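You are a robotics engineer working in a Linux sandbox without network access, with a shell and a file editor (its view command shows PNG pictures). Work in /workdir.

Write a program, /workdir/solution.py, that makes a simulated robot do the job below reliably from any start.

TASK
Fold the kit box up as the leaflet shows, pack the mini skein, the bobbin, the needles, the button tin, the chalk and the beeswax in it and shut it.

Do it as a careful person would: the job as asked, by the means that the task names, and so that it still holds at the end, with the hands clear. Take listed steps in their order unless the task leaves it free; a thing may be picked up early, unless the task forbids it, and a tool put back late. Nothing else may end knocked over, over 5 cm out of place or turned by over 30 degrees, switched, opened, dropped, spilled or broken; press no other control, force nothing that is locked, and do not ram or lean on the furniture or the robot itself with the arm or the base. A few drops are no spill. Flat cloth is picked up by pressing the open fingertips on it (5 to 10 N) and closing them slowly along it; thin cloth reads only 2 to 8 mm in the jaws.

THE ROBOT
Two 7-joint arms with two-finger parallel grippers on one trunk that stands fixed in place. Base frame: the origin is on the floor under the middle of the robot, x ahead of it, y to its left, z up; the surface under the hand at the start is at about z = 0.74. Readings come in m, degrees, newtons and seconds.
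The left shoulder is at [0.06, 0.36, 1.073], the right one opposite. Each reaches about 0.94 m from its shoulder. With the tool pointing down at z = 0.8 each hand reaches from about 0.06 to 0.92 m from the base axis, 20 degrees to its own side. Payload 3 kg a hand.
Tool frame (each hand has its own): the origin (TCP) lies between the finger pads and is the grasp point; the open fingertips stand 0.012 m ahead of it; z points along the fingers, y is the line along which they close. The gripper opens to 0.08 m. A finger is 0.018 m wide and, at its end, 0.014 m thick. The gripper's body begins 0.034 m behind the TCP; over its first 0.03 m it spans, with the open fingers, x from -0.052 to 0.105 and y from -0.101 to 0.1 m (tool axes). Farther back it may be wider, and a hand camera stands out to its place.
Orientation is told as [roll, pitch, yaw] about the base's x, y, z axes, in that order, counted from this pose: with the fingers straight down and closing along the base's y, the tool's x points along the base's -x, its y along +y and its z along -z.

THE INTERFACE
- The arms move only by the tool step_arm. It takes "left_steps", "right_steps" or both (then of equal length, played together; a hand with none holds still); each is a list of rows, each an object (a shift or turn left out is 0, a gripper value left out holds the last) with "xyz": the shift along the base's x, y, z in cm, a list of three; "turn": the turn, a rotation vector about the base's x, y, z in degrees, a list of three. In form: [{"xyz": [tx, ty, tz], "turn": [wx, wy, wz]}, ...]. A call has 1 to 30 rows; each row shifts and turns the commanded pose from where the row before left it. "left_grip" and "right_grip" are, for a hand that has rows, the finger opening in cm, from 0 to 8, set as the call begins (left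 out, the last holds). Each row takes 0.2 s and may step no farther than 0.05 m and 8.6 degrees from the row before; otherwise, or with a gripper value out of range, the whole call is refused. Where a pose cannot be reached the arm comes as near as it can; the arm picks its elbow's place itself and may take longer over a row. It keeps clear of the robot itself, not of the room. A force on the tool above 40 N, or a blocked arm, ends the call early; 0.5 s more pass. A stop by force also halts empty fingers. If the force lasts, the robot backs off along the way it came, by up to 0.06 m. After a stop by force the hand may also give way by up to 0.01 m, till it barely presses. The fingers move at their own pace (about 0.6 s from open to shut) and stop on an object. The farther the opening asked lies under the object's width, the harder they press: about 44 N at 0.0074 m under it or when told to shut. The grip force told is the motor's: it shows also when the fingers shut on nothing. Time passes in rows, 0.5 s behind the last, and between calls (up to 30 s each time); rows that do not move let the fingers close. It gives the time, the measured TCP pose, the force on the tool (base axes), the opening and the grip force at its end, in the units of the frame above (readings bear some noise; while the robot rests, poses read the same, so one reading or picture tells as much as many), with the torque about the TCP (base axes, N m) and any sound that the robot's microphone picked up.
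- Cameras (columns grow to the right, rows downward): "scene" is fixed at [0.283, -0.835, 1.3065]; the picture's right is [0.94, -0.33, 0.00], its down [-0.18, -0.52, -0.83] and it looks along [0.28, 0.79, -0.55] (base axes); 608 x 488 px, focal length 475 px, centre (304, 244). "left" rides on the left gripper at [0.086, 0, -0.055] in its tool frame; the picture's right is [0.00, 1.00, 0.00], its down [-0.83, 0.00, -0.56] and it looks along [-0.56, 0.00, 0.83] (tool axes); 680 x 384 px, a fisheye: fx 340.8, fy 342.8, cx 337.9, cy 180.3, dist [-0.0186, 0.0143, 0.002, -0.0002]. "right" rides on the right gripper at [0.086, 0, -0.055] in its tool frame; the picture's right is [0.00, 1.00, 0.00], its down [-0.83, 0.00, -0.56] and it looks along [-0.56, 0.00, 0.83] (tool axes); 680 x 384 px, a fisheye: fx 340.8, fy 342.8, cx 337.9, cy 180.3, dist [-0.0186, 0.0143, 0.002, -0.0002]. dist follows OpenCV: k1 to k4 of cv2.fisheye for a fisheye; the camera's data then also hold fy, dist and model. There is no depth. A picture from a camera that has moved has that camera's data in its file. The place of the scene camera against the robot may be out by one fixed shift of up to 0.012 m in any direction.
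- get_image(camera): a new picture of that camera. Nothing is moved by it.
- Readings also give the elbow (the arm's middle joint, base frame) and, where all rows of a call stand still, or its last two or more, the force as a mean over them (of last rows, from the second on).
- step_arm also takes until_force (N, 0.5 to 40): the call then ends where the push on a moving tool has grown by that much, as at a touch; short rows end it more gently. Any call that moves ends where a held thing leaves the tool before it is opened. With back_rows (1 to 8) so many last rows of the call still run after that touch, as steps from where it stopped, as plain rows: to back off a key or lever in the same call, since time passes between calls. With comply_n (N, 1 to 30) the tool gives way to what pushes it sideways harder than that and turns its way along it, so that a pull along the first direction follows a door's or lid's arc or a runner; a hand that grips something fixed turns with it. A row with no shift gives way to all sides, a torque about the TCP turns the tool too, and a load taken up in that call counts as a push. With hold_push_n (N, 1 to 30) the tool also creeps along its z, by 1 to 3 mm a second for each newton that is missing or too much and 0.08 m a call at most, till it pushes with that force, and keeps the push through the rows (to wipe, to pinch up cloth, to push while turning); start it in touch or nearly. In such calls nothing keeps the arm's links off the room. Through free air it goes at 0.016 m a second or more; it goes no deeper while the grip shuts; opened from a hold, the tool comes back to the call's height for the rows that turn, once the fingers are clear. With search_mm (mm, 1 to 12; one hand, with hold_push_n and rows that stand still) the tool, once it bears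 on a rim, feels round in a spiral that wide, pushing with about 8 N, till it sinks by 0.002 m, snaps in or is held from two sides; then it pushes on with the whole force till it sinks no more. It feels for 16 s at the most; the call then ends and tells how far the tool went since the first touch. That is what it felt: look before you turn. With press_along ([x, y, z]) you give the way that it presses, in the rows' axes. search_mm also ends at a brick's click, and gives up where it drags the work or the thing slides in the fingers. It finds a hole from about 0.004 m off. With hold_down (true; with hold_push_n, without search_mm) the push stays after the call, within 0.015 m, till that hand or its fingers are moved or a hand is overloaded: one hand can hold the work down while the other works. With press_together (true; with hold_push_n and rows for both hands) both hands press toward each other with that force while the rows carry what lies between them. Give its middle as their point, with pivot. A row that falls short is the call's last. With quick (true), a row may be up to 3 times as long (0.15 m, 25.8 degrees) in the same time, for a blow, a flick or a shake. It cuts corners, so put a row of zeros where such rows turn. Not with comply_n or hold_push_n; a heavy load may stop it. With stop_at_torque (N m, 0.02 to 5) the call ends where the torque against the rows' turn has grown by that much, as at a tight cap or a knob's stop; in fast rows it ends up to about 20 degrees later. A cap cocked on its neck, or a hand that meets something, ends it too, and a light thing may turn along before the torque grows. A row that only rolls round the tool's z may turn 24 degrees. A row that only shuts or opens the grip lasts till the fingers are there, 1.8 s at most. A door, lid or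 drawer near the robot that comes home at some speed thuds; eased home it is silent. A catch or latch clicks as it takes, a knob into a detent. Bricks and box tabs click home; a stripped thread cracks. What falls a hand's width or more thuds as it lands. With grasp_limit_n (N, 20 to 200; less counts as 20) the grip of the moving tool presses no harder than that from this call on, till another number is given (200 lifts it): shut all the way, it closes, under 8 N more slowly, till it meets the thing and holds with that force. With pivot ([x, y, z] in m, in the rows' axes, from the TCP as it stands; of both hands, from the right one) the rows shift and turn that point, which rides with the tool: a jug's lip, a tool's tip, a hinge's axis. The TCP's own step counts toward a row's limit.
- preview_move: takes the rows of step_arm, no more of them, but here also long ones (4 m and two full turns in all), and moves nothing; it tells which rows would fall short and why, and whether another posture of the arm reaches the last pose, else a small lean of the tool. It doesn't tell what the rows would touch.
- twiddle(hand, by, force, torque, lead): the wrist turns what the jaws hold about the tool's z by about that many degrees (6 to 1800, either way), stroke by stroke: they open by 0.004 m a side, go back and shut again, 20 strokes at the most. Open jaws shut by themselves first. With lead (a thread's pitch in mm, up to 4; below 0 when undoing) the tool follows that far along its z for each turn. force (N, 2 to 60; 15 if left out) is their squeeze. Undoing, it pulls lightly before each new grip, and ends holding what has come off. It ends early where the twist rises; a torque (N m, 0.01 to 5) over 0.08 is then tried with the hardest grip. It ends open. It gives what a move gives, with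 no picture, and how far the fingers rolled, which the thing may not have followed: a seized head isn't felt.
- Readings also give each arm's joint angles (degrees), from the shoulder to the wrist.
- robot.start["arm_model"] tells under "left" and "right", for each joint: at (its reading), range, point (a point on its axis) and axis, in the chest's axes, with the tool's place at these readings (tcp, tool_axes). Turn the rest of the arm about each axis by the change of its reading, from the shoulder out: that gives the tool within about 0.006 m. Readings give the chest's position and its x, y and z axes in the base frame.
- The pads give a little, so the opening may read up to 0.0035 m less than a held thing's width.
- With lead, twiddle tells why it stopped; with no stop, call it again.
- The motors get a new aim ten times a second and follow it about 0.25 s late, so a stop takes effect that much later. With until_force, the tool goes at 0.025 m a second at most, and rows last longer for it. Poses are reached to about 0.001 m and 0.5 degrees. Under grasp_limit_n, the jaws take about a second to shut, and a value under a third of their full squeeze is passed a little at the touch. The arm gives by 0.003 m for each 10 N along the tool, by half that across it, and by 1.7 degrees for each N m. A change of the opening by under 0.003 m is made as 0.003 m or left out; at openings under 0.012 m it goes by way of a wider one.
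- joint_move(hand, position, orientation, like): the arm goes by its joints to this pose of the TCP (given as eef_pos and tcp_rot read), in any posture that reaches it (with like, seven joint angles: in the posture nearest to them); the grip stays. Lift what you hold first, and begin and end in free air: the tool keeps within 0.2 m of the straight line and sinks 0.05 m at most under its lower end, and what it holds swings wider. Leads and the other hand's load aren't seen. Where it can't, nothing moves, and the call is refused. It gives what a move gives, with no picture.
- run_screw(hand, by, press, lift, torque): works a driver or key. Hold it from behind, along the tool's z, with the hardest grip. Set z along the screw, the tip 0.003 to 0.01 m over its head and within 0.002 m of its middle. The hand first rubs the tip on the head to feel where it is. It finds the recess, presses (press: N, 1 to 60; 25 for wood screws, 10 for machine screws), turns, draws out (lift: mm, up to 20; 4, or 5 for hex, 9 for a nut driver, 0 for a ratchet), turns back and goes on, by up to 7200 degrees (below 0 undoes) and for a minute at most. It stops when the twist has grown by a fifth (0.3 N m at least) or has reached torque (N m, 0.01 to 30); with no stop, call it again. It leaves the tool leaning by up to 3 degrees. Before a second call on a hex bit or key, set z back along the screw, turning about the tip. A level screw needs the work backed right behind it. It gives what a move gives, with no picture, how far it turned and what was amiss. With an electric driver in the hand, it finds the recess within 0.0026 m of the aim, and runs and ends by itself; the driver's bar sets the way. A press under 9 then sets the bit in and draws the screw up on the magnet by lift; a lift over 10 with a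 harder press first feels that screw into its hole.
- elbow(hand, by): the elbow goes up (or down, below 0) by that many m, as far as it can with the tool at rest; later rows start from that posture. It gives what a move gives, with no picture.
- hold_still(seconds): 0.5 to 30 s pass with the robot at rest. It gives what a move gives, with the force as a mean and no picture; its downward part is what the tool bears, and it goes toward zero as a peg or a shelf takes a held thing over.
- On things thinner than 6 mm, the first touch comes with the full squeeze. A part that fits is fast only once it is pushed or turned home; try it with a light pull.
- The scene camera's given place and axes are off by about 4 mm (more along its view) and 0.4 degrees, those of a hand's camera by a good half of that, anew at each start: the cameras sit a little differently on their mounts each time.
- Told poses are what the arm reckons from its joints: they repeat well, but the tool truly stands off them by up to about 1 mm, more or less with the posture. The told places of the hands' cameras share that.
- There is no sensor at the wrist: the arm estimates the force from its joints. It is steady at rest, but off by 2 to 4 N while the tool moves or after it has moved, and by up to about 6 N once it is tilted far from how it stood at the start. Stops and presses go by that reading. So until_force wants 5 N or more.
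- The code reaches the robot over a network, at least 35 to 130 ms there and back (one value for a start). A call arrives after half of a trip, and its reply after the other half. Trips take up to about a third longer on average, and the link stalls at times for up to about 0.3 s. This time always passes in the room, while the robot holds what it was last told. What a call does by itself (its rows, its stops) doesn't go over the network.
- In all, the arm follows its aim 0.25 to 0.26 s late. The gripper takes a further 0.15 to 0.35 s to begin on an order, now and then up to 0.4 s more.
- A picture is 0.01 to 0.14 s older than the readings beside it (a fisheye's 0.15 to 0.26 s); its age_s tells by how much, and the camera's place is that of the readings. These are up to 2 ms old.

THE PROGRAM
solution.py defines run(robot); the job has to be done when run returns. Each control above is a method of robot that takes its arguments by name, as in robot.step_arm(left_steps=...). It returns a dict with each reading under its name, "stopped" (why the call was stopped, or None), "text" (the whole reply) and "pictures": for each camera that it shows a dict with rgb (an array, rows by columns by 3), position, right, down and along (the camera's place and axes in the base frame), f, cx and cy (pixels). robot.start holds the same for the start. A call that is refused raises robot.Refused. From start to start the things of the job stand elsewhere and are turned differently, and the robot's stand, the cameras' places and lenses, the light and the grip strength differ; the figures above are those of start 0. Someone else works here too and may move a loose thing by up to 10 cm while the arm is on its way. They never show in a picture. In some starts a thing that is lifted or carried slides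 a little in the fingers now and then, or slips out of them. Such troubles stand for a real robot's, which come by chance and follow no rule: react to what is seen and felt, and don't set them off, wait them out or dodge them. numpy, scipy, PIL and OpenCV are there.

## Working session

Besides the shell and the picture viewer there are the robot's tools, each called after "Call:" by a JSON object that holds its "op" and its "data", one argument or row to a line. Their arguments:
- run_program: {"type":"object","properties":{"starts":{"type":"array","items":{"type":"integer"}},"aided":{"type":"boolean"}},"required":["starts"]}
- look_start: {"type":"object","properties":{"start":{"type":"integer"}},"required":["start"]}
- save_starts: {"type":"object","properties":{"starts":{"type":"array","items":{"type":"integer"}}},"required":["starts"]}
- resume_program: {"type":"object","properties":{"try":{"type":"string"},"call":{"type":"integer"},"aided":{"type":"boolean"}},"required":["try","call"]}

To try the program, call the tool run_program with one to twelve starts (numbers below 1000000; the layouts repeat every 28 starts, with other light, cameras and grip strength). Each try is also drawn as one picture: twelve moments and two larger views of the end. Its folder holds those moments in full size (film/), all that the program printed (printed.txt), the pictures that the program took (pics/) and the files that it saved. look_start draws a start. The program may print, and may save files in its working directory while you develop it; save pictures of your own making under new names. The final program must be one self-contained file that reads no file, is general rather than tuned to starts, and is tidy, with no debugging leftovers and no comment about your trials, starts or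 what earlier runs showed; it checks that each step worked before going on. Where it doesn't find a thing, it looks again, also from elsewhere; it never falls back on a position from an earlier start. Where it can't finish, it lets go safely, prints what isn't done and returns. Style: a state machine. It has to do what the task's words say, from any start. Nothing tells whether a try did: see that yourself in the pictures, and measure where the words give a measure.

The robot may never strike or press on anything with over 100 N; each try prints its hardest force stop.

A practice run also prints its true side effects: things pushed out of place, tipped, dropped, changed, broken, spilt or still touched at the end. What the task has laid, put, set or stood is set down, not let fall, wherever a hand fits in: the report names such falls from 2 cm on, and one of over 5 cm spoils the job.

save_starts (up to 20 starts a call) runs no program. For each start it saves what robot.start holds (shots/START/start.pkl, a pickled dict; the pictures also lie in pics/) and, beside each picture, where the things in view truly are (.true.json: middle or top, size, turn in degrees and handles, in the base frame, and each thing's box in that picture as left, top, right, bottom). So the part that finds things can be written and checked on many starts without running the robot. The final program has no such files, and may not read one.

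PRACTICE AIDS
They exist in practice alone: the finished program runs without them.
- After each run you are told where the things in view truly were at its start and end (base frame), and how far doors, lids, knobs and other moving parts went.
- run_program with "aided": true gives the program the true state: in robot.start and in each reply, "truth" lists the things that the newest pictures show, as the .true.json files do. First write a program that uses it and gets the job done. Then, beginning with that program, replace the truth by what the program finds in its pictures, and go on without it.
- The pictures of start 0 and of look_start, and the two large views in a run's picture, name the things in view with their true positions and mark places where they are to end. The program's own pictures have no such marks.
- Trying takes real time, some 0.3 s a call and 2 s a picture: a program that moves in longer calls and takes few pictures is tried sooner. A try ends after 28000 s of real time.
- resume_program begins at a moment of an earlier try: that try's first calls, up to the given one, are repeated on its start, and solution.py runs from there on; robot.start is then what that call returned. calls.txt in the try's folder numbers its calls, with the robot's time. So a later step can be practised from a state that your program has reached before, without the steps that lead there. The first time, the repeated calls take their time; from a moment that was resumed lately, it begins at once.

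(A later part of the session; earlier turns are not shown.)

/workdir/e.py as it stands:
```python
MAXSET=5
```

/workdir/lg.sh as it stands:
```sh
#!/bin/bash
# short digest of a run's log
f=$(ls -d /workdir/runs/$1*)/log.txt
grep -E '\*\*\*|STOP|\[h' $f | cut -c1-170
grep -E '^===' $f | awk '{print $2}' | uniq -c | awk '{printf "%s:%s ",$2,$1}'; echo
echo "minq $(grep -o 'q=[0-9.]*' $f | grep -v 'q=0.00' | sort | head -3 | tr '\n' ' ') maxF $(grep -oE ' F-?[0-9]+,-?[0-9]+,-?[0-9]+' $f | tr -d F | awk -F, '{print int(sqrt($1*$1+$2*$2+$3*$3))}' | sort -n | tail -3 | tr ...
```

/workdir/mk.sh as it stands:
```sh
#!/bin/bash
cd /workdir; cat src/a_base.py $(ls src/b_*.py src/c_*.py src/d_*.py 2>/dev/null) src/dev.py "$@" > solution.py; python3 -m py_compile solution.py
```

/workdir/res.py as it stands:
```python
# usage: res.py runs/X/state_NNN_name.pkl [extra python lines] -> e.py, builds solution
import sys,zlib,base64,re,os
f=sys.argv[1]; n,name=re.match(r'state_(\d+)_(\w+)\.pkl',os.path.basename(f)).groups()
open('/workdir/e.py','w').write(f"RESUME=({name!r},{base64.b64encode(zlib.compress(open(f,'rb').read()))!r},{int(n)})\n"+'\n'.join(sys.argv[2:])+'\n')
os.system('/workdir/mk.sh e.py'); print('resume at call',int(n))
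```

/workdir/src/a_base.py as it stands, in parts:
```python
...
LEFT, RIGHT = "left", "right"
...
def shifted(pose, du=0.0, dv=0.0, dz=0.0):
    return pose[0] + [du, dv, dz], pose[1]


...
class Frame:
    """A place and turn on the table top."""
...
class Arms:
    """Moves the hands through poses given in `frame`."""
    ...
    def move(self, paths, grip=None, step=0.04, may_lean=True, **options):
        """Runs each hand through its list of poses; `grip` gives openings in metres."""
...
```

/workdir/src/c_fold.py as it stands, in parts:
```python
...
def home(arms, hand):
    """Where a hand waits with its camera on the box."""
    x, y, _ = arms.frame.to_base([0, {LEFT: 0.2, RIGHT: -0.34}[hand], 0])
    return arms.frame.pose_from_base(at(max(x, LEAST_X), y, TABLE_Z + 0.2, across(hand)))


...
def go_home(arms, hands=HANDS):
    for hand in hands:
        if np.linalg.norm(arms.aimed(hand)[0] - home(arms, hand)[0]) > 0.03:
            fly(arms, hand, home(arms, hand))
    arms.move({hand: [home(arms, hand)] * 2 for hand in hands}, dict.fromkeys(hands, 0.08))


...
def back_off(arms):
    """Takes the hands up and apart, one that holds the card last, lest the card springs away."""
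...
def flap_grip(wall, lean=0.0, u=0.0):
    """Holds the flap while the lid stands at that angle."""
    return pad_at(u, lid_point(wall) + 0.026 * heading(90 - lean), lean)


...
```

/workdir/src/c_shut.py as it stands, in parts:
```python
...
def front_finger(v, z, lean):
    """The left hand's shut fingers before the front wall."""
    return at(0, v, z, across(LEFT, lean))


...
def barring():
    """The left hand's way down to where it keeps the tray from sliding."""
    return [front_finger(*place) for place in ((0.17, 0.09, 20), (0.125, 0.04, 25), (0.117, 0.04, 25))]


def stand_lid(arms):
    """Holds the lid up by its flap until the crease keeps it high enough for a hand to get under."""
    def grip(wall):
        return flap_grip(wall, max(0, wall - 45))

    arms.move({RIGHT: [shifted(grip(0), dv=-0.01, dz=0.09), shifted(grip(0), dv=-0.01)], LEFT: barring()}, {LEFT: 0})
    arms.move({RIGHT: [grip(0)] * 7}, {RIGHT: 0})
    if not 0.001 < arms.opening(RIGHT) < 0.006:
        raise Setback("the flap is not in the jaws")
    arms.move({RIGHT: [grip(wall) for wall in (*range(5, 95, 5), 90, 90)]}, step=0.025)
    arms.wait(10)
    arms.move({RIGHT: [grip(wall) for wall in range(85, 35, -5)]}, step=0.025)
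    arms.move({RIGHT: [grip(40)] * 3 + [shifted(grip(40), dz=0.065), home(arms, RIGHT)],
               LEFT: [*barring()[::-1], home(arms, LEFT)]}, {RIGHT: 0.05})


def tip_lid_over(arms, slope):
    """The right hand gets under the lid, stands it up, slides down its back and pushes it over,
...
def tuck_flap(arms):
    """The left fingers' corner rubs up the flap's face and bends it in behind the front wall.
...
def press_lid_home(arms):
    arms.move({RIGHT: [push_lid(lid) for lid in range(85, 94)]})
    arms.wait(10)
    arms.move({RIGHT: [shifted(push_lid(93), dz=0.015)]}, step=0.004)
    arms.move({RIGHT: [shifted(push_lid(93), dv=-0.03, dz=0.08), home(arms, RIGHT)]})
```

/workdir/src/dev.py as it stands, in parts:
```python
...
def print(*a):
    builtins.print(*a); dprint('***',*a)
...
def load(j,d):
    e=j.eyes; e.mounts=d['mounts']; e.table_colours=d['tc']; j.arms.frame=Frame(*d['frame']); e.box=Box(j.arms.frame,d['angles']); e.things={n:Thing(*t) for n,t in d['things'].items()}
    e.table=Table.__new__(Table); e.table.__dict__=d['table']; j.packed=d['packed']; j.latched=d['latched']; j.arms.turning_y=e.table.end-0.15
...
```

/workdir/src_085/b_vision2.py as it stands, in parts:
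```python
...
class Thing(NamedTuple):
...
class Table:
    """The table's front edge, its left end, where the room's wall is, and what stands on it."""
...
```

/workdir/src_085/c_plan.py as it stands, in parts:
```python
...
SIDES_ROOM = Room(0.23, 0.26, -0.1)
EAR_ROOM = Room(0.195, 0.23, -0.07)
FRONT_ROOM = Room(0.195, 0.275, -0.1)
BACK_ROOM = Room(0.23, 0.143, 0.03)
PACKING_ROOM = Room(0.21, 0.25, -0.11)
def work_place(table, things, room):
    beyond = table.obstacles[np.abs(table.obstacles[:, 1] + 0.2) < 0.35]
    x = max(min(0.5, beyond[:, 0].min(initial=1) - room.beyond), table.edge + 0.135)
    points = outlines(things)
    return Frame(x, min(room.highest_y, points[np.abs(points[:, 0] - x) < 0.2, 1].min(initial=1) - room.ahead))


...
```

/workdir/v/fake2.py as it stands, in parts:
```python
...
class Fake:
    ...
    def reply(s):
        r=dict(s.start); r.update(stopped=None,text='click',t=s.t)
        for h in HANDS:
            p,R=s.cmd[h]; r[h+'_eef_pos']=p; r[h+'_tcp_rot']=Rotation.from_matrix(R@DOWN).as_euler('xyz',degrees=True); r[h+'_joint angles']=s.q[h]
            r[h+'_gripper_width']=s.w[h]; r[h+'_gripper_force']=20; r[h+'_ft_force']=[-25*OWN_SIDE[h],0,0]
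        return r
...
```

```bash
cd /workdir; ./lg.sh 091; sed -n '/=== shut/,$p' runs/091_start101/log.txt | cut -c1-260 | head -32
```

```text
22s #17 drag_blank L 2,40,6 F-1,-1,-0 s8 R 1,-261,5 F0,0,1 s1 STOP stopped in row 10 (left hand): the force on the tool passed its limit at 40 N (t | 3,-18 y0 
*** Setback while trying to lay the flat box where the hands can work on it: stopped in row 10 (left hand): the force on the tool passed its limit at 40 N (the readings a
269s #140 latch_fron L 55,103,11 F-11,8,29 w9.2g23 s-10 [heard: click, click] | -0,0 y0 WT=80 IW=101
*** Setback while trying to shut the lid: the right hand fell short
*** Setback while trying to shut the lid: the right hand fell short
*** Setback while trying to shut the lid: the right hand fell short
*** Setback while trying to shut the lid: the right hand fell short
*** stopped
*** END  | 1,8 y-0 LFE=90 FW=90 LS=90 WT=81 IW=98 RFE=90 LBE=90 RS=90 RBE=90 BW=1 RW=96 LID=-2 FL=46 LW=96
survey:1 place_blank:3 fold_sides:3 fold_front_ears:2 fold_front:2 fold_back_ears:2 fold_lid:2 fold_wings:3 pack:7 shut:5 
minq q=0.87 q=0.93 q=0.94  maxF 27 27 32  latch calls 3
=== shut #358
656s #359 go_home L 2,201,200 F-1,0,0 s-0 R 2,-340,200 F-1,-1,2 s-0 | -1,1 y-0 
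   == track 0.2s #361 (0.418,-0.112,-0.0) q=1.00 err 0.6,-0.9,-0.0 RS=91/90 LS=91/90 RFE=92/90 LFE=92/90 RBE=90/90 LBE=86/91 FW=86/90 WT=80/80 IW=98/99 BW=1/1 LID=1/-0 RW=97/96 LW=97/96 FL=49/48
660s #362 stand_lid R -1,-372,27 F-0,-0,1 s-1 L -0,116,41 F-1,2,0 s7 | -1,-0 y0 
662s #363 stand_lid R -0,-362,28 F-1,-3,3 w2.6g38 s-1 | -1,-0 y0 FL=90
666s #364 stand_lid R 0,-96,276 F1,-3,5 w2.6g38 s20 [right hand out of reach, approached as far as the arm can: row 18 (row 18: the arm would meet the other arm; short by 0.008 m and 2.0 degrees)] | 0,-0 y0 WT=81 LID=12 FL=42
*** Setback while trying to shut the lid: the right hand fell short
668s #365 back_off L -0,156,140 F0,-0,-1 s1 | 0,5 y0 LID=11 FL=44
670s #366 back_off R 0,-96,276 F2,-3,3 w39.6g0 s20 | 0,6 y0 IW=98
672s #367 back_off R -0,-137,326 F2,-2,2 w39.6g0 s26 | 0,6 y0 
674s #368 travel L 2,200,200 F-1,-1,1 s-0 | 0,6 y0 
678s #369 travel R 2,-340,200 F-0,-1,1 w39.6g0 s-0 | 0,6 y0 LID=-2 FL=47
679s #370 go_home L 2,200,200 F-1,-0,2 s-0 R 2,-340,200 F-0,-1,1 s-0 | 0,6 y0 
=== shut #370
680s #371 go_home L 2,200,200 F-1,-0,2 s-0 R 2,-340,200 F-0,-1,1 s-0 | 0,6 y0 
   == track 0.3s #373 (0.419,-0.107,-0.1) q=1.00 err 0.6,-0.6,-0.1 RS=90/90 LS=91/90 RFE=92/90 LFE=92/90 RBE=89/90 LBE=86/91 FW=87/90 WT=80/81 IW=98/98 BW=8/1 LID=-1/-2 RW=97/96 LW=97/96 FL=49/47
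684s #374 stand_lid R -1,-371,27 F0,-1,1 s-1 L 0,118,40 F-0,1,1 s6 | -1,1 y0 
686s #375 stand_lid R -0,-362,27 F-1,-1,2 w2.6g38 s-1 | 0,-0 y0 LID=0 FL=85
690s #376 stand_lid R -1,-98,276 F2,-2,3 w2.6g37 s19 [right hand out of reach, approached as far as the arm can: row 18 (row 18: the arm would meet the other arm; short by 0.011 m and 2.0 degrees)] | -1,-2 y0 t5 LID=11 FL=38
*** Setback while trying to shut the lid: the right hand fell short
692s #377 back_off L -0,158,140 F-0,1,1 s1 | -1,9 y0 t5 FL=41
694s #378 back_off R -1,-98,275 F0,-2,2 w39.6g0 s19 | -1,25 y0 
696s #379 back_off R -1,-138,325 F2,-3,3 w39.6g0 s26 | -1,25 y0 
698s #380 travel L 1,200,200 F-2,0,1 s-0 | -1,25 y0 
702s #381 travel R 2,-340,200 F-0,-1,-0 w39.6g0 s-0 | -1,25 y0 LID=-1 FL=45
703s #382 go_home L 1,200,200 F-1,0,2 s-0 R 2,-340,200 F-0,-1,-0 s-0 | -1,25 y0 
=== shut #382
704s #383 go_home L 1,200,200 F-1,0,1 s-0 R 2,-340,200 F-0,-1,-0 s-0 | -1,25 y0 
   == track 0.3s #385 (0.419,-0.082,-0.4) q=1.00 err 0.9,-0.4,-0.4 RS=90/90 LS=90/90 RFE=92/90 LFE=92/90 RBE=88/90 LBE=85/91 FW=87/90 WT=80/81 IW=98/98 BW=9/1 LID=-1/-1 RW=97/96 LW=97/96 FL=47/45
708s #386 stand_lid R 0,-371,27 F-0,-1,0 s-1 L -0,118,40 F-2,1,2 s4 | -1,0 y0 LID=-2
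710s #387 stand_lid R 1,-361,27 F0,-1,2 w2.6g38 s-1 | 0,0 y0 LID=0 FL=84
714s #388 stand_lid R 1,-101,275 F-0,-3,3 w2.6g38 s17 [right hand out of reach, approached as far as the arm can: row 18 (row 18: the arm would meet the other arm; short by 0.014 m and 3.0 degrees)] | 0,-2 y-1 t5 LID=11 FL=38
```

```bash
cd /workdir && for L in 17 3; do python3 v/fake.py $L v | awk '$3<75 || /layout/' | cut -c1-120; done
```

```text
  lean [-8. -1.] w 0.03370912528670956 z 0.0065
  lean [15.  0.] w 0.034641016151377546 z 0.0065
=== layout 17 t=675
  fold_sides.close_in              gap 73 hand/cam el 0.37 L: q4 6 e0 s9 R: q4 36 e0 s-40
  fold_sides.squeeze               gap 55 hand/cam el 0.18 L: q7 12 e0 s9 R: q4 46 e0 s-39
  fold_sides.lift_edge             gap 28 hand/cam el 0.23 L: q7 12 e0 s9 R: q4 39 e0 s-22
  fold_sides.run                   gap 41 flange/cam el 0.41 L: q4 6 e0 s-8 R: q4 34 e0 s-11
  fold_front_ears.fold_ear         gap 69 wrist/fore el 0.31 L: q4 10 e0 s-0
  fold_front.raise_front           gap 64 hand/flange el 0.31 R: q4 29 e0 s-17 L: q4 30 e0 s-0
  fold_front.bend_wall_top         gap 64 hand/flange el 0.30 L: q4 30 e0 s-2
  fold_front.roll_front            gap 45 hand/flange el 0.21 L: q4 47 e0 s-11
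  fold_front.latch_front           gap 50 hand/hand el 0.16 L: q4 51 e0 s-11
  fold_front.leave_wall            gap 50 hand/hand el 0.16 R: q4 36 e0 s-15
  fold_back_ears.fold_ear          gap 63 fore/fore el 0.37 R: q4 4 e0 s-1
  fold_wings.close_in              gap 49 hand/cam el 0.36 L: q4 15 e0 s12 R: q2 29 e0 s-63
  fold_wings.squeeze               gap 32 hand/cam el 0.15 L: q7 21 e0 s12 R: q2 29 e0 s-63
  fold_wings.lift_edge             gap 7 hand/cam el 0.18 L: q7 21 e0 s12 R: q4 29 e0 s-52
  fold_wings.run                   gap 37 flange/cam el 0.30 L: q7 20 e0 s-2 R: q4 34 e0 s-60
  shut.stand_lid                   gap 71 fore/hand el 0.33 L: q4 25 e0 s0 R: q4 12 e0 s-2
=== layout 3 t=677
  fold_sides.close_in              gap 73 hand/cam el 0.34 L: q4 15 e0 s3 R: q2 41 e0 s-41
  fold_sides.squeeze               gap 55 hand/cam el 0.18 L: q7 33 e0 s3 R: q2 42 e0 s-40
  fold_sides.lift_edge             gap 28 hand/cam el 0.22 L: q7 33 e0 s3 R: q2 43 e0 s-23
  fold_sides.run                   gap 41 flange/cam el 0.37 L: q4 15 e0 s-2 R: q2 44 e0 s-19
  fold_front.raise_front           gap 64 hand/flange el 0.30 R: q4 41 e0 s-17 L: q4 41 e0 s-0
  fold_front.bend_wall_top         gap 64 hand/flange el 0.30 L: q4 42 e0 s-2
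  fold_front.roll_front            gap 45 hand/flange el 0.21 L: q4 57 e0 s-11
  fold_front.latch_front           gap 50 hand/hand el 0.16 L: q2 56 e0 s-11
  fold_front.leave_wall            gap 50 hand/hand el 0.16 R: q4 49 e0 s-15
  fold_wings.close_in              gap 49 hand/cam el 0.34 L: q4 25 e0 s6 R: q2 25 e0 s-65
  fold_wings.squeeze               gap 32 hand/cam el 0.15 L: q7 36 e0 s6 R: q2 25 e0 s-64
  fold_wings.lift_edge             gap 7 hand/cam el 0.18 L: q7 36 e0 s6 R: q2 26 e0 s-52
  fold_wings.run                   gap 37 flange/cam el 0.28 L: q4 33 e0 s2 R: q2 30 e0 s-57
```

```bash
cd /workdir && cat > e_prev.py <<'E'
def prev(arms,paths,tag,step=0.04):
    rows,_=arms.rows(paths,step,True)
    r=arms.robot.preview_move(**{h+'_steps':rows[h][:30] for h in rows})
    builtins.print(tag,len(rows[next(iter(rows))]),r['text'][:330].replace('\n',' | '))
def run(robot):
    arms=Arms(robot)
    grip=lambda w: flap_grip(w,max(0,w-45))
    for x,y in ((0.418,-0.112),(0.39,-0.14),(0.57,-0.11)):
        arms.frame=Frame(x,y,0); go_home(arms)
        arms.move({RIGHT:[shifted(grip(0),dz=0.03)],LEFT:barring()},{LEFT:0})
        up={RIGHT:[grip(w) for w in range(5,95,5)]}
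        prev(arms,up,f'{x} fence')
        arms.move({LEFT:[barring()[0],shifted(home(arms,LEFT),dv=0.08)]})
        prev(arms,up,f'{x} home+8')
        arms.move({LEFT:[shifted(home(arms,LEFT),dv=0.25)]})
        prev(arms,up,f'{x} home+25')
E
./mk.sh e_prev.py
```

```text
(no output)
```

Call:
{"op": "run_program", "data": {
  "starts": [101]
}}

```text
start 101: the program crashed; ended at 1 s after 2 calls; force stops 0; side effects: none; picture: runs/092_start101/film.png
truly, at the start (base frame, m): kit box middle [0.39, -0.028, 0.741], turned 180.0 degrees; mini skein middle [0.378, 0.307, 0.75], turned -179.0 degrees; kit box inside top [0.39, -0.029, 0.743], turned 180.0 degrees; bobbin middle [0.335, 0.394, 0.75], turned 33.0 degrees; needles middle [0.418, 0.424, 0.748], turned 176.0 degrees; button tin middle [0.512, 0.305, 0.749], turned -69.0 degrees; chalk middle [0.543, 0.21, 0.748], turned -179.0 degrees; beeswax middle [0.298, 0.285, 0.748], turned 73.0 degrees; kit box left front ear middle [0.519, 0.104, 0.741], turned to -0.0 degrees (shut 90.0, open 0.0); kit box front wall middle [0.391, 0.106, 0.741], turned to -0.0 degrees (shut 90.0, open 0.0); kit box left side middle [0.518, -0.028, 0.741], turned to 0.0 degrees (shut 90.0, open 0.0); kit box wall top middle [0.391, 0.136, 0.741], turned to -0.0 degrees (shut 90.0, open 0.0); kit box inner wall middle [0.391, 0.165, 0.741], turned to 0.0 degrees (shut 90.0, open 0.0); kit box right front ear middle [0.263, 0.106, 0.741], turned to -0.0 degrees (shut 90.0, open 0.0); kit box left back ear middle [0.518, -0.161, 0.741], turned to 0.0 degrees (shut 90.0, open 0.0); kit box right side middle [0.262, -0.027, 0.741], turned to 0.0 degrees (shut 90.0, open 0.0)
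truly, at the end (base frame, m): kit box middle [0.39, -0.028, 0.741], turned 180.0 degrees; mini skein middle [0.378, 0.307, 0.75], turned -179.0 degrees; kit box inside top [0.39, -0.029, 0.743], turned 180.0 degrees; bobbin middle [0.335, 0.394, 0.75], turned 33.0 degrees; needles middle [0.418, 0.424, 0.748], turned 176.0 degrees; button tin middle [0.512, 0.305, 0.749], turned -69.0 degrees; chalk middle [0.543, 0.21, 0.748], turned -179.0 degrees; beeswax middle [0.298, 0.285, 0.748], turned 73.0 degrees; kit box left front ear middle [0.519, 0.104, 0.741], turned to -0.0 degrees (shut 90.0, open 0.0); kit box front wall middle [0.391, 0.106, 0.741], turned to -0.0 degrees (shut 90.0, open 0.0); kit box left side middle [0.518, -0.028, 0.741], turned to 0.0 degrees (shut 90.0, open 0.0); kit box wall top middle [0.391, 0.136, 0.741], turned to -0.0 degrees (shut 90.0, open 0.0); kit box inner wall middle [0.391, 0.165, 0.741], turned to 0.0 degrees (shut 90.0, open 0.0); kit box right front ear middle [0.263, 0.106, 0.741], turned to -0.0 degrees (shut 90.0, open 0.0); kit box left back ear middle [0.518, -0.161, 0.741], turned to 0.0 degrees (shut 90.0, open 0.0); kit box right side middle [0.262, -0.027, 0.741], turned to 0.0 degrees (shut 90.0, open 0.0)
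truly, parts that move: kit box left front ear turns from 90 (shut) to 0 (open) degrees: -0 at the start, -0 to -0 on the way, -0 at the end; kit box front wall turns from 90 (shut) to 0 (open) degrees: -0 at the start, -0 to -0 on the way, -0 at the end; kit box left side turns from 90 (shut) to 0 (open) degrees: 0 at the start, 0 to 0 on the way, 0 at the end; kit box wall top turns from 90 (shut) to 0 (open) degrees: -0 at the start, -0 to -0 on the way, -0 at the end; kit box inner wall turns from 90 (shut) to 0 (open) degrees: 0 at the start, 0 to 0 on the way, 0 at the end; kit box right front ear turns from 90 (shut) to 0 (open) degrees: -0 at the start, -0 to -0 on the way, -0 at the end; kit box left back ear turns from 90 (shut) to 0 (open) degrees: 0 at the start, 0 to 0 on the way, 0 at the end; kit box right side turns from 90 (shut) to 0 (open) degrees: 0 at the start, 0 to 0 on the way, 0 at the end
Traceback (most recent call last):
  File "solution.py", line 203, in call
    self.reply = getattr(self.robot, name)(**arguments)
                 ~~~~~~~~~~~~~~~~~~~~~~~~~^^^^^^^^^^^^^
Refused: it found no way there; nothing moved

The above exception was the direct cause of the following exception:

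Traceback (most recent call last):
  File "solution.py", line 1783, in run
    arms.frame=Frame(x,y,0); go_home(arms)
                             ~~~~~~~^^^^^^
  File "solution.py", line 693, in go_home
    fly(arms, hand, home(arms, hand))
    ~~~^^^^^^^^^^^^^^^^^^^^^^^^^^^^^^
  File "solution.py", line 687, in fly
    arms.travel(hand, off_the_wall(arms, pose), swivel)
    ~~~~~~~~~~~^^^^^^^^^^^^^^^^^^^^^^^^^^^^^^^^^^^^^^^^
  File "solution.py", line 1716, in travel
    try: super().travel(h,*a)
         ~~~~~~~~~~~~~~^^^^^^
  File "solution.py", line 288, in travel
    reply = self.call("joint_move", hand=hand, position=tcp.tolist(), like=angles.tolist(),
  File "solution.py", line 1691, in call
    s.n+=1; r=super().call(name,**a); s.upd(r); return r
              ~~~~~~~~~~~~^^^^^^^^^^
  File "solution.py", line 205, in call
    raise Setback(f"{name} was refused: {refusal}") from refusal
<run_path>.Setback: joint_move was refused: it found no way there; nothing moved
```

```bash
cd /workdir && sed -i 's/go_home(arms)$/go_home(arms,[RIGHT,LEFT])/' e_prev.py && ./mk.sh e_prev.py
```

```text
(no output)
```

Call:
{"op": "run_program", "data": {
  "starts": [101],
  "aided": true
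}}

```text
start 101: the program ran to its end; ended at 46 s after 28 calls; force stops 0; side effects: none; picture: runs/093_start101/film.png
truly, at the start (base frame, m): kit box middle [0.39, -0.028, 0.741], turned 180.0 degrees; mini skein middle [0.378, 0.307, 0.75], turned -179.0 degrees; kit box inside top [0.39, -0.029, 0.743], turned 180.0 degrees; bobbin middle [0.335, 0.394, 0.75], turned 33.0 degrees; needles middle [0.418, 0.424, 0.748], turned 176.0 degrees; button tin middle [0.512, 0.305, 0.749], turned -69.0 degrees; chalk middle [0.543, 0.21, 0.748], turned -179.0 degrees; beeswax middle [0.298, 0.285, 0.748], turned 73.0 degrees; kit box left front ear middle [0.519, 0.104, 0.741], turned to -0.0 degrees (shut 90.0, open 0.0); kit box front wall middle [0.391, 0.106, 0.741], turned to -0.0 degrees (shut 90.0, open 0.0); kit box left side middle [0.518, -0.028, 0.741], turned to 0.0 degrees (shut 90.0, open 0.0); kit box wall top middle [0.391, 0.136, 0.741], turned to -0.0 degrees (shut 90.0, open 0.0); kit box inner wall middle [0.391, 0.165, 0.741], turned to 0.0 degrees (shut 90.0, open 0.0); kit box right front ear middle [0.263, 0.106, 0.741], turned to -0.0 degrees (shut 90.0, open 0.0); kit box left back ear middle [0.518, -0.161, 0.741], turned to 0.0 degrees (shut 90.0, open 0.0); kit box right side middle [0.262, -0.027, 0.741], turned to 0.0 degrees (shut 90.0, open 0.0)
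truly, at the end (base frame, m): kit box middle [0.39, -0.028, 0.741], turned 180.0 degrees; mini skein middle [0.378, 0.307, 0.75], turned -179.0 degrees; kit box inside top [0.39, -0.029, 0.743], turned 180.0 degrees; bobbin middle [0.335, 0.394, 0.75], turned 33.0 degrees; needles middle [0.418, 0.424, 0.748], turned 176.0 degrees; button tin middle [0.512, 0.305, 0.749], turned -69.0 degrees; chalk middle [0.543, 0.21, 0.748], turned -179.0 degrees; beeswax middle [0.298, 0.285, 0.748], turned 73.0 degrees; kit box left lid wing middle [0.507, -0.293, 0.741], turned to 0.0 degrees (shut 90.0, open 0.0); kit box lid flap middle [0.388, -0.412, 0.741], turned to 0.0 degrees (shut 90.0, open 0.0); kit box lid middle [0.389, -0.289, 0.741], turned to 0.0 degrees (shut 90.0, open 0.0); kit box left front ear middle [0.519, 0.104, 0.741], turned to -0.0 degrees (shut 90.0, open 0.0); kit box left back ear middle [0.518, -0.161, 0.741], turned to 0.0 degrees (shut 90.0, open 0.0); kit box inner wall middle [0.391, 0.165, 0.741], turned to 0.0 degrees (shut 90.0, open 0.0); kit box wall top middle [0.391, 0.136, 0.741], turned to -0.0 degrees (shut 90.0, open 0.0); kit box right lid wing middle [0.271, -0.292, 0.741], turned to 0.0 degrees (shut 90.0, open 0.0)
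truly, parts that move: kit box left front ear turns from 90 (shut) to 0 (open) degrees: -0 at the start, -0 to -0 on the way, -0 at the end; kit box front wall turns from 90 (shut) to 0 (open) degrees: -0 at the start, -0 to -0 on the way, -0 at the end; kit box left side turns from 90 (shut) to 0 (open) degrees: 0 at the start, 0 to 0 on the way, 0 at the end; kit box wall top turns from 90 (shut) to 0 (open) degrees: -0 at the start, -0 to -0 on the way, -0 at the end; kit box inner wall turns from 90 (shut) to 0 (open) degrees: 0 at the start, 0 to 0 on the way, 0 at the end; kit box right front ear turns from 90 (shut) to 0 (open) degrees: -0 at the start, -0 to -0 on the way, -0 at the end; kit box left back ear turns from 90 (shut) to 0 (open) degrees: 0 at the start, 0 to 0 on the way, 0 at the end; kit box right side turns from 90 (shut) to 0 (open) degrees: 0 at the start, 0 to 0 on the way, 0 at the end
0.418 fence 18 right hand would fall short: row 18 (row 18: the arm would meet the other arm; short by 0.008 m and 2.0 degrees; no clear posture reaches the last pose from here; it does with the tool turned by [0.0, 11.0, -11.0] degrees about the base axes)
0.418 home+8 18 every row is in reach
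0.418 home+25 18 every row is in reach
0.39 fence 18 right hand would fall short: row 18 (row 18: the arm would meet the other arm; short by 0.006 m and 1.0 degrees; no clear posture reaches the last pose from here; it does with the tool turned by [0.0, 11.0, -11.0] degrees about the base axes)
0.39 home+8 18 every row is in reach
0.39 home+25 18 every row is in reach
0.57 fence 18 every row is in reach
0.57 home+8 18 every row is in reach
0.57 home+25 18 every row is in reach
```

```bash
cd /workdir && python3 - <<'E'
p='src/c_shut.py'; s=open(p).read()
s=s.replace('''    arms.move({RIGHT: [grip(wall) for wall in (*range(5, 95, 5), 90, 90)]}, step=0.025)
''','''    arms.move({LEFT: [barring()[0], shifted(home(arms, LEFT), dv=0.08)]})
    arms.move({RIGHT: [grip(wall) for wall in (*range(5, 95, 5), 90, 90)]}, step=0.025)
''')
s=s.replace('''home(arms, RIGHT)],
               LEFT: [*barring()[::-1], home(arms, LEFT)]}, {RIGHT: 0.05})''','''home(arms, RIGHT)]}, {RIGHT: 0.05})''')
open(p,'w').write(s)
E
cat > v/places.py <<'E'
import sys,glob,pickle
exec(''.join(open(f).read() for f in sorted(glob.glob('/workdir/src/[abcd]_*.py'))))
LAY=pickle.load(open('/workdir/v/layouts.pkl','rb'))
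for k in range(28):
    L=LAY[k]; t=Table.__new__(Table); t.__dict__=L['table']; th=[Thing(*x) for x in L['things']]
    print(k,' '.join(f"({f.x:.2f},{f.y:.2f})" for f in (work_place(t,th,r) for r in (SIDES_ROOM,EAR_ROOM,FRONT_ROOM,BACK_ROOM,PACKING_ROOM))), np.round(L['frame'],2))
E
python3 v/places.py
```

```text
0 (0.56,-0.10) (0.56,-0.07) (0.56,-0.10) (0.56,0.03) (0.56,-0.11) [  0.6   -0.05 -26.  ]
1 (0.56,-0.10) (0.56,-0.07) (0.56,-0.10) (0.56,0.03) (0.56,-0.11) [ 0.62 -0.04 11.  ]
2 (0.50,-0.10) (0.50,-0.07) (0.50,-0.10) (0.50,0.03) (0.50,-0.11) [ 5.5e-01  2.0e-02 -2.7e+01]
3 (0.48,-0.10) (0.50,-0.07) (0.50,-0.10) (0.48,0.03) (0.50,-0.11) [ 0.45 -0.02 10.  ]
4 (0.50,-0.10) (0.50,-0.07) (0.50,-0.10) (0.50,0.03) (0.50,-0.11) [ 0.47 -0.14 -4.  ]
5 (0.51,-0.10) (0.51,-0.07) (0.51,-0.11) (0.51,0.02) (0.51,-0.11) [ 0.52 -0.05  2.  ]
6 (0.50,-0.14) (0.50,-0.11) (0.50,-0.15) (0.50,-0.02) (0.50,-0.13) [  0.55  -0.04 -11.  ]
7 (0.50,-0.10) (0.50,-0.07) (0.50,-0.10) (0.50,0.03) (0.50,-0.11) [ 5.6e-01 -1.0e-02 -1.5e+01]
8 (0.39,-0.10) (0.43,-0.07) (0.43,-0.12) (0.39,0.01) (0.41,-0.11) [ 0.41 -0.09  1.  ]
9 (0.50,-0.10) (0.50,-0.07) (0.50,-0.10) (0.50,0.03) (0.50,-0.11) [ 0.52  0.03 -8.  ]
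10 (0.51,-0.14) (0.51,-0.11) (0.51,-0.15) (0.51,-0.02) (0.51,-0.13) [  0.52  -0.11 -14.  ]
11 (0.51,-0.12) (0.51,-0.09) (0.51,-0.14) (0.51,-0.01) (0.51,-0.11) [  0.66  -0.08 -17.  ]
12 (0.46,-0.10) (0.50,-0.07) (0.50,-0.10) (0.46,0.03) (0.48,-0.11) [ 0.49 -0.04 -2.  ]
13 (0.43,-0.14) (0.47,-0.11) (0.47,-0.16) (0.43,-0.02) (0.45,-0.13) [ 0.5  -0.16 -7.  ]
14 (0.47,-0.10) (0.50,-0.07) (0.50,-0.12) (0.47,0.02) (0.49,-0.11) [ 0.42 -0.05 31.  ]
15 (0.41,-0.10) (0.45,-0.07) (0.45,-0.11) (0.41,0.02) (0.43,-0.11) [  0.46  -0.12 -13.  ]
16 (0.56,-0.12) (0.56,-0.09) (0.56,-0.14) (0.56,-0.00) (0.56,-0.11) [ 0.7  -0.06  4.  ]
17 (0.40,-0.10) (0.43,-0.07) (0.43,-0.10) (0.40,0.03) (0.42,-0.11) [ 0.39 -0.03  0.  ]
18 (0.46,-0.10) (0.49,-0.07) (0.49,-0.10) (0.46,0.03) (0.48,-0.11) [ 0.46 -0.   -8.  ]
19 (0.56,-0.10) (0.56,-0.07) (0.56,-0.10) (0.56,0.03) (0.56,-0.11) [ 0.6  -0.06 20.  ]
20 (0.39,-0.10) (0.43,-0.07) (0.43,-0.10) (0.39,0.03) (0.41,-0.11) [ 0.42 -0.02  8.  ]
21 (0.50,-0.10) (0.50,-0.07) (0.50,-0.10) (0.50,0.03) (0.50,-0.11) [  0.53  -0.07 -31.  ]
22 (0.51,-0.11) (0.51,-0.08) (0.51,-0.12) (0.51,0.01) (0.51,-0.11) [  0.59  -0.07 -30.  ]
23 (0.51,-0.10) (0.51,-0.07) (0.51,-0.10) (0.51,0.03) (0.51,-0.11) [  0.54  -0.03 -13.  ]
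24 (0.45,-0.10) (0.48,-0.07) (0.48,-0.10) (0.45,0.03) (0.47,-0.11) [0.45 0.04 3.  ]
25 (0.51,-0.10) (0.51,-0.07) (0.51,-0.11) (0.51,0.02) (0.51,-0.11) [  0.55  -0.07 -15.  ]
26 (0.44,-0.10) (0.47,-0.07) (0.47,-0.10) (0.44,0.03) (0.46,-0.11) [ 0.45 -0.08 12.  ]
27 (0.50,-0.11) (0.50,-0.08) (0.50,-0.13) (0.50,0.00) (0.50,-0.11) [  0.51  -0.12 -13.  ]
```

```bash
cd /workdir && cat > e_prev.py <<'E'
def run(robot):
    arms=Arms(robot); arms.opening=lambda h:0.003; arms.wait=lambda s:None
    for x,y in ((0.40,-0.13),(0.45,-0.1),(0.57,-0.13)):
        arms.frame=Frame(x,y,0); go_home(arms,[RIGHT,LEFT])
        for f in (lambda:stand_lid(arms),lambda:go_home(arms),lambda:tip_lid_over(arms,28),lambda:tuck_flap(arms),lambda:press_lid_home(arms)):
            try: f()
            except Setback as e: print(x,y,arms.reply['text'].split('out of reach')[-1][:200],e); back_off(arms)
E
./mk.sh e_prev.py
```

```text
(no output)
```

Call:
{"op": "run_program", "data": {
  "starts": [101],
  "aided": true
}}

```text
start 101: the program ran to its end; ended at 191 s after 70 calls; force stops 0; side effects: none; picture: runs/094_start101/film.png
truly, at the start (base frame, m): kit box middle [0.39, -0.028, 0.741], turned 180.0 degrees; mini skein middle [0.378, 0.307, 0.75], turned -179.0 degrees; kit box inside top [0.39, -0.029, 0.743], turned 180.0 degrees; bobbin middle [0.335, 0.394, 0.75], turned 33.0 degrees; needles middle [0.418, 0.424, 0.748], turned 176.0 degrees; button tin middle [0.512, 0.305, 0.749], turned -69.0 degrees; chalk middle [0.543, 0.21, 0.748], turned -179.0 degrees; beeswax middle [0.298, 0.285, 0.748], turned 73.0 degrees; kit box left front ear middle [0.519, 0.104, 0.741], turned to -0.0 degrees (shut 90.0, open 0.0); kit box front wall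 middle [0.391, 0.106, 0.741], turned to -0.0 degrees (shut 90.0, open 0.0); kit box left side middle [0.518, -0.028, 0.741], turned to 0.0 degrees (shut 90.0, open 0.0); kit box wall top middle [0.391, 0.136, 0.741], turned to -0.0 degrees (shut 90.0, open 0.0); kit box inner wall middle [0.391, 0.165, 0.741], turned to 0.0 degrees (shut 90.0, open 0.0); kit box right front ear middle [0.263, 0.106, 0.741], turned to -0.0 degrees (shut 90.0, open 0.0); kit box left back ear middle [0.518, -0.161, 0.741], turned to 0.0 degrees (shut 90.0, open 0.0); kit box right side middle [0.262, -0.027, 0.741], turned to 0.0 degrees (shut 90.0, open 0.0)
truly, at the end (base frame, m): kit box middle [0.39, -0.028, 0.741], turned 180.0 degrees; mini skein middle [0.378, 0.307, 0.75], turned -179.0 degrees; kit box inside top [0.39, -0.029, 0.743], turned 180.0 degrees; bobbin middle [0.335, 0.394, 0.75], turned 33.0 degrees; needles middle [0.418, 0.424, 0.748], turned 176.0 degrees; button tin middle [0.512, 0.305, 0.749], turned -69.0 degrees; chalk middle [0.543, 0.21, 0.748], turned -179.0 degrees; beeswax middle [0.298, 0.285, 0.748], turned 73.0 degrees; kit box left front ear middle [0.519, 0.104, 0.741], turned to -0.0 degrees (shut 90.0, open 0.0); kit box left side middle [0.518, -0.028, 0.741], turned to 0.0 degrees (shut 90.0, open 0.0); kit box front wall middle [0.391, 0.106, 0.741], turned to -0.0 degrees (shut 90.0, open 0.0); kit box left lid wing middle [0.507, -0.293, 0.741], turned to 0.0 degrees (shut 90.0, open 0.0); kit box wall top middle [0.391, 0.136, 0.741], turned to -0.0 degrees (shut 90.0, open 0.0); kit box leaflet middle [0.736, -0.126, 0.873], turned -84.0 degrees; kit box lid flap middle [0.388, -0.412, 0.741], turned to 0.0 degrees (shut 90.0, open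 0.0); kit box inner wall middle [0.391, 0.165, 0.741], turned to 0.0 degrees (shut 90.0, open 0.0)
truly, parts that move: kit box left front ear turns from 90 (shut) to 0 (open) degrees: -0 at the start, -0 to -0 on the way, -0 at the end; kit box front wall turns from 90 (shut) to 0 (open) degrees: -0 at the start, -0 to -0 on the way, -0 at the end; kit box left side turns from 90 (shut) to 0 (open) degrees: 0 at the start, 0 to 0 on the way, 0 at the end; kit box wall top turns from 90 (shut) to 0 (open) degrees: -0 at the start, -0 to -0 on the way, -0 at the end; kit box inner wall turns from 90 (shut) to 0 (open) degrees: 0 at the start, 0 to 0 on the way, 0 at the end; kit box right front ear turns from 90 (shut) to 0 (open) degrees: -0 at the start, -0 to -0 on the way, -0 at the end; kit box left back ear turns from 90 (shut) to 0 (open) degrees: 0 at the start, 0 to 0 on the way, 0 at the end; kit box right side turns from 90 (shut) to 0 (open) degrees: 0 at the start, 0 to 0 on the way, 0 at the end
```

```bash
cd /workdir; sed -n '356,361p' runs/091_start101/calls.txt | cut -c1-140; python3 res.py runs/091_start101/state_358_shut.pkl MAXSET=3
```

```text
356 650.9 s get_image
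357 653.2 s joint_move
358 654.9 s step_arm
359 655.9 s step_arm
360 655.9 s get_image
361 656.0 s get_image
resume at call 358
```

Call:
{"op": "resume_program", "data": {
  "try": "091_start101",
  "call": 358,
  "aided": true
}}

```text
start 101: the program ran to its end; ended at 930 s after 87 calls; force stops 1, the hardest at 40 N; side effects: none; picture: runs/095_start101/film.png
truly, at the start (base frame, m): kit box middle [0.39, -0.028, 0.741], turned 180.0 degrees; mini skein middle [0.378, 0.307, 0.75], turned -179.0 degrees; kit box inside top [0.39, -0.029, 0.743], turned 180.0 degrees; bobbin middle [0.335, 0.394, 0.75], turned 33.0 degrees; needles middle [0.418, 0.424, 0.748], turned 176.0 degrees; button tin middle [0.512, 0.305, 0.749], turned -69.0 degrees; chalk middle [0.543, 0.21, 0.748], turned -179.0 degrees; beeswax middle [0.298, 0.285, 0.748], turned 73.0 degrees; kit box left front ear middle [0.519, 0.104, 0.741], turned to -0.0 degrees (shut 90.0, open 0.0); kit box front wall middle [0.391, 0.106, 0.741], turned to -0.0 degrees (shut 90.0, open 0.0); kit box left side middle [0.518, -0.028, 0.741], turned to 0.0 degrees (shut 90.0, open 0.0); kit box wall top middle [0.391, 0.136, 0.741], turned to -0.0 degrees (shut 90.0, open 0.0); kit box inner wall middle [0.391, 0.165, 0.741], turned to 0.0 degrees (shut 90.0, open 0.0); kit box right front ear middle [0.263, 0.106, 0.741], turned to -0.0 degrees (shut 90.0, open 0.0); kit box left back ear middle [0.518, -0.161, 0.741], turned to 0.0 degrees (shut 90.0, open 0.0); kit box right side middle [0.262, -0.027, 0.741], turned to 0.0 degrees (shut 90.0, open 0.0)
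truly, at the end (base frame, m): kit box middle [0.419, -0.15, 0.741], turned -180.0 degrees; mini skein middle [0.458, -0.206, 0.753], turned -180.0 degrees; kit box inside top [0.419, -0.152, 0.743], turned -180.0 degrees; bobbin middle [0.379, -0.083, 0.753], turned 120.0 degrees; needles middle [0.38, -0.199, 0.751], turned 0.0 degrees; button tin middle [0.376, -0.135, 0.752], turned -72.0 degrees; chalk middle [0.456, -0.142, 0.751], turned -179.0 degrees; beeswax middle [0.456, -0.089, 0.751], turned 2.0 degrees; kit box lid flap middle [0.42, -0.527, 0.768], turned to 46.3 degrees (shut 90.0, open 0.0); kit box lid middle [0.42, -0.411, 0.748], turned to -0.5 degrees (shut 90.0, open 0.0); kit box left lid wing middle [0.515, -0.414, 0.769], turned to 95.9 degrees (shut 90.0, open 0.0); kit box right lid wing middle [0.325, -0.414, 0.769], turned to 95.8 degrees (shut 90.0, open 0.0); kit box wall top middle [0.419, -0.046, 0.795], turned to 82.0 degrees (shut 90.0, open 0.0); kit box front wall middle [0.419, -0.043, 0.768], turned to 89.5 degrees (shut 90.0, open 0.0); kit box inner wall middle [0.419, -0.05, 0.769], turned to 97.1 degrees (shut 90.0, open 0.0); kit box back wall middle [0.419, -0.283, 0.743], turned to 2.6 degrees (shut 90.0, open 0.0)
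truly, parts that move: kit box left front ear turns from 90 (shut) to 0 (open) degrees: -0 at the start, -27.8 to 158 on the way, 89.6 at the end; kit box front wall turns from 90 (shut) to 0 (open) degrees: -0 at the start, -0.4 to 90.9 on the way, 89.5 at the end; kit box left side turns from 90 (shut) to 0 (open) degrees: 0 at the start, 0 to 147.7 on the way, 89.9 at the end; kit box wall top turns from 90 (shut) to 0 (open) degrees: -0 at the start, -0.1 to 97.7 on the way, 82 at the end; kit box inner wall turns from 90 (shut) to 0 (open) degrees: 0 at the start, 0 to 108.7 on the way, 97.1 at the end; kit box right front ear turns from 90 (shut) to 0 (open) degrees: -0 at the start, -27.8 to 159.1 on the way, 90.5 at the end; kit box left back ear turns from 90 (shut) to 0 (open) degrees: 0 at the start, -27.8 to 159.6 on the way, 91.1 at the end; kit box right side turns from 90 (shut) to 0 (open) degrees: 0 at the start, 0 to 148.1 on the way, 89.6 at the end
Not done: shut the lid
END  | -0,-6 y0 WT=82 FL=46 FW=90 IW=97 LFE=90 RFE=90 LW=96 LID=0 RW=96 BW=38
```

```bash
cd /workdir; cut -c1-250 runs/095_start101/log.txt | sed -e 's/RS=.*IW=[0-9/]*//' | head -42
```

```text
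=== shut #358
656s #359 go_home L 3,200,200 F-0,1,0 s-0 R 2,-340,200 F-0,-1,2 s-0 | -1,1 y-0 WT=80 FL=48 FW=90 IW=99 LFE=90 RFE=90 LW=96
   == track 0.3s #361 (0.418,-0.112,-0.0) q=1.00 err 0.8,-0.8,-0.0  BW=1 LID=0/-0 RW=97 LW=96/96 FL=50/48
660s #362 stand_lid R -1,-373,27 F-0,-1,2 s-1 L -0,117,41 F-1,2,1 s7 | -1,-1 y0 RW=96
662s #363 stand_lid R 0,-363,29 F-1,-1,6 w2.4g38 s-1 | 0,-0 y0 FL=90
664s #364 stand_lid L 2,278,200 F-1,2,1 s0 | 1,-0 y0 
669s #365 stand_lid R -1,-89,275 F1,-2,3 w2.3g38 s18 | 0,80 y0 t3 FL=61 LID=11
680s #366 stand_lid L 2,278,200 F-1,1,0 s0 R -1,-89,275 F1,-2,4 w2.3g38 s18 | 0,80 y0 t3 
682s #367 stand_lid R -0,-303,192 F-1,-1,1 w2.3g38 s5 | -1,2 y0 FL=49 LID=6 BW=34
687s #368 stand_lid R 2,-340,201 F-0,-2,1 w50.3g0 s-3 | -1,2 y0 LID=0
=== shut #368
689s #369 travel L 2,200,200 F-1,1,1 s-0 | -1,2 y0 
691s #370 go_home L 2,200,200 F-1,1,1 s-0 R 2,-340,201 F0,-1,2 s-3 | -1,2 y0 
   == track 0.3s #372 (0.417,-0.111,0.1) q=1.00 err 0.4,-0.8,0.1  BW=-0/34 LID=0/-0 RW=97/96 LW=96/96 FL=51/49
695s #373 stand_lid R -1,-372,28 F-0,-1,1 s-0 L 0,116,40 F-1,1,1 s7 | -0,-0 y-0 
697s #374 stand_lid R -0,-362,29 F-0,-4,3 w2.3g38 s0 | -0,1 y-0 WT=81 FL=90 IW=98
699s #375 stand_lid L 3,279,200 F-1,0,1 s0 | -0,2 y-0 FL=89 BW=0
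704s #376 stand_lid R -0,-88,275 F0,-3,3 w2.3g38 s10 | -0,74 y-0 t3 FL=59 LID=11
714s #377 stand_lid L 4,279,200 F-2,0,2 s0 R -0,-88,275 F0,-3,4 w2.3g38 s10 | -0,75 y-0 t3 
717s #378 stand_lid R -1,-303,192 F1,-1,1 w2.3g38 s3 | -1,1 y-0 FL=49 LID=6 BW=35
722s #379 stand_lid R 2,-340,201 F0,-1,2 w50.0g0 s-5 | -1,2 y-0 LID=0
=== shut #379
724s #380 travel L 3,201,200 F-0,0,1 s-0 | -1,2 y-0 
726s #381 go_home L 3,200,200 F-1,1,1 s-1 R 2,-339,201 F-0,-1,1 s-5 | -1,2 y-0 
   == track 0.3s #383 (0.417,-0.110,0.2) q=0.99 err 0.9,-0.6,0.2  BW=1/35 LID=1/-0 RW=97/96 LW=97/96 FL=51/49
730s #384 stand_lid R -1,-372,28 F-0,-1,0 s1 L -0,116,41 F-0,1,1 s7 | -1,-0 y-0 
732s #385 stand_lid R -1,-362,28 F-1,-3,2 w2.6g38 s1 | -1,1 y-0 FL=88
735s #386 stand_lid L 4,279,200 F-1,1,-0 s0 | -1,1 y-0 BW=1
740s #387 stand_lid R -0,-88,275 F1,-2,3 w2.6g38 s6 | -1,75 y-0 t4 FL=58 LID=11
750s #388 stand_lid L 4,279,200 F-1,1,-0 s0 R -0,-88,276 F0,-2,3 w2.6g38 s6 | -1,76 y-0 t4 FL=59
753s #389 stand_lid R -1,-302,192 F0,-0,2 w2.6g38 s-0 | -1,-6 y-0 FL=46 LID=6 BW=38
757s #390 stand_lid R 2,-339,201 F-0,-1,1 w50.3g0 s-8 | -1,-6 y-0 FL=47 LID=0
=== shut #390
759s #391 travel L 4,200,200 F-2,0,1 s-0 | -1,-6 y-0 
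761s #392 go_home L 4,200,200 F-2,0,1 s-0 R 2,-339,201 F-0,-1,2 s-8 | -1,-6 y-0 
   == track 0.3s #394 (0.417,-0.116,0.2) q=1.00 err 0.7,-0.1,0.2  BW=1/38 LID=1/-0 RW=97/96 LW=97/96 FL=48/47
765s #395 stand_lid R 0,-371,29 F-0,-1,2 s2 L 0,117,41 F1,0,1 s7 | -1,0 y-0 
767s #396 stand_lid R 1,-362,29 F0,-4,3 w2.3g38 s2 | -1,1 y-0 FL=90
769s #397 stand_lid L 5,281,200 F-0,-0,1 s0 | -1,2 y-0 FL=89 BW=0
773s #398 stand_lid R 0,-87,276 F1,-3,3 w2.3g38 s5 | -0,72 y-0 t3 FL=59 LID=11
784s #399 stand_lid L 5,281,200 F-0,0,-0 s0 R -0,-87,276 F1,-3,3 w2.3g38 s5 | -0,72 y-0 t3 
786s #400 stand_lid R 0,-301,193 F0,-2,0 w2.3g38 s-3 | 0,2 y-0 FL=49 LID=6 BW=35
```

```bash
cd /workdir && cat > e_prev.py <<'E'
import re
def prev(arms,paths,step=0.04):
    rows,_=arms.rows(paths,step,True)
    t=arms.robot.preview_move(**{h+'_steps':rows[h][:30] for h in rows})['text']
    m=re.search(r'short: row (\d+)',t)
    return 5*int(m.group(1)) if m else 'ok'
def run(robot):
    arms=Arms(robot)
    for x,y in ((0.41,-0.11),(0.45,-0.13),(0.5,-0.11)):
        arms.frame=Frame(x,y,0); go_home(arms,[RIGHT,LEFT])
        arms.move({RIGHT:[shifted(flap_grip(0),dz=0.01)],LEFT:barring()},{LEFT:0})
        for lean in (25,35):
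            arms.move({LEFT:[front_finger(0.117,0.04,lean)]})
            builtins.print(x,lean,[(top,prev(arms,{RIGHT:[flap_grip(w,np.clip(w-45,0,top)) for w in range(5,115,5)]})) for top in (45,40,35)])
E
./mk.sh e_prev.py
```

```text
(no output)
```

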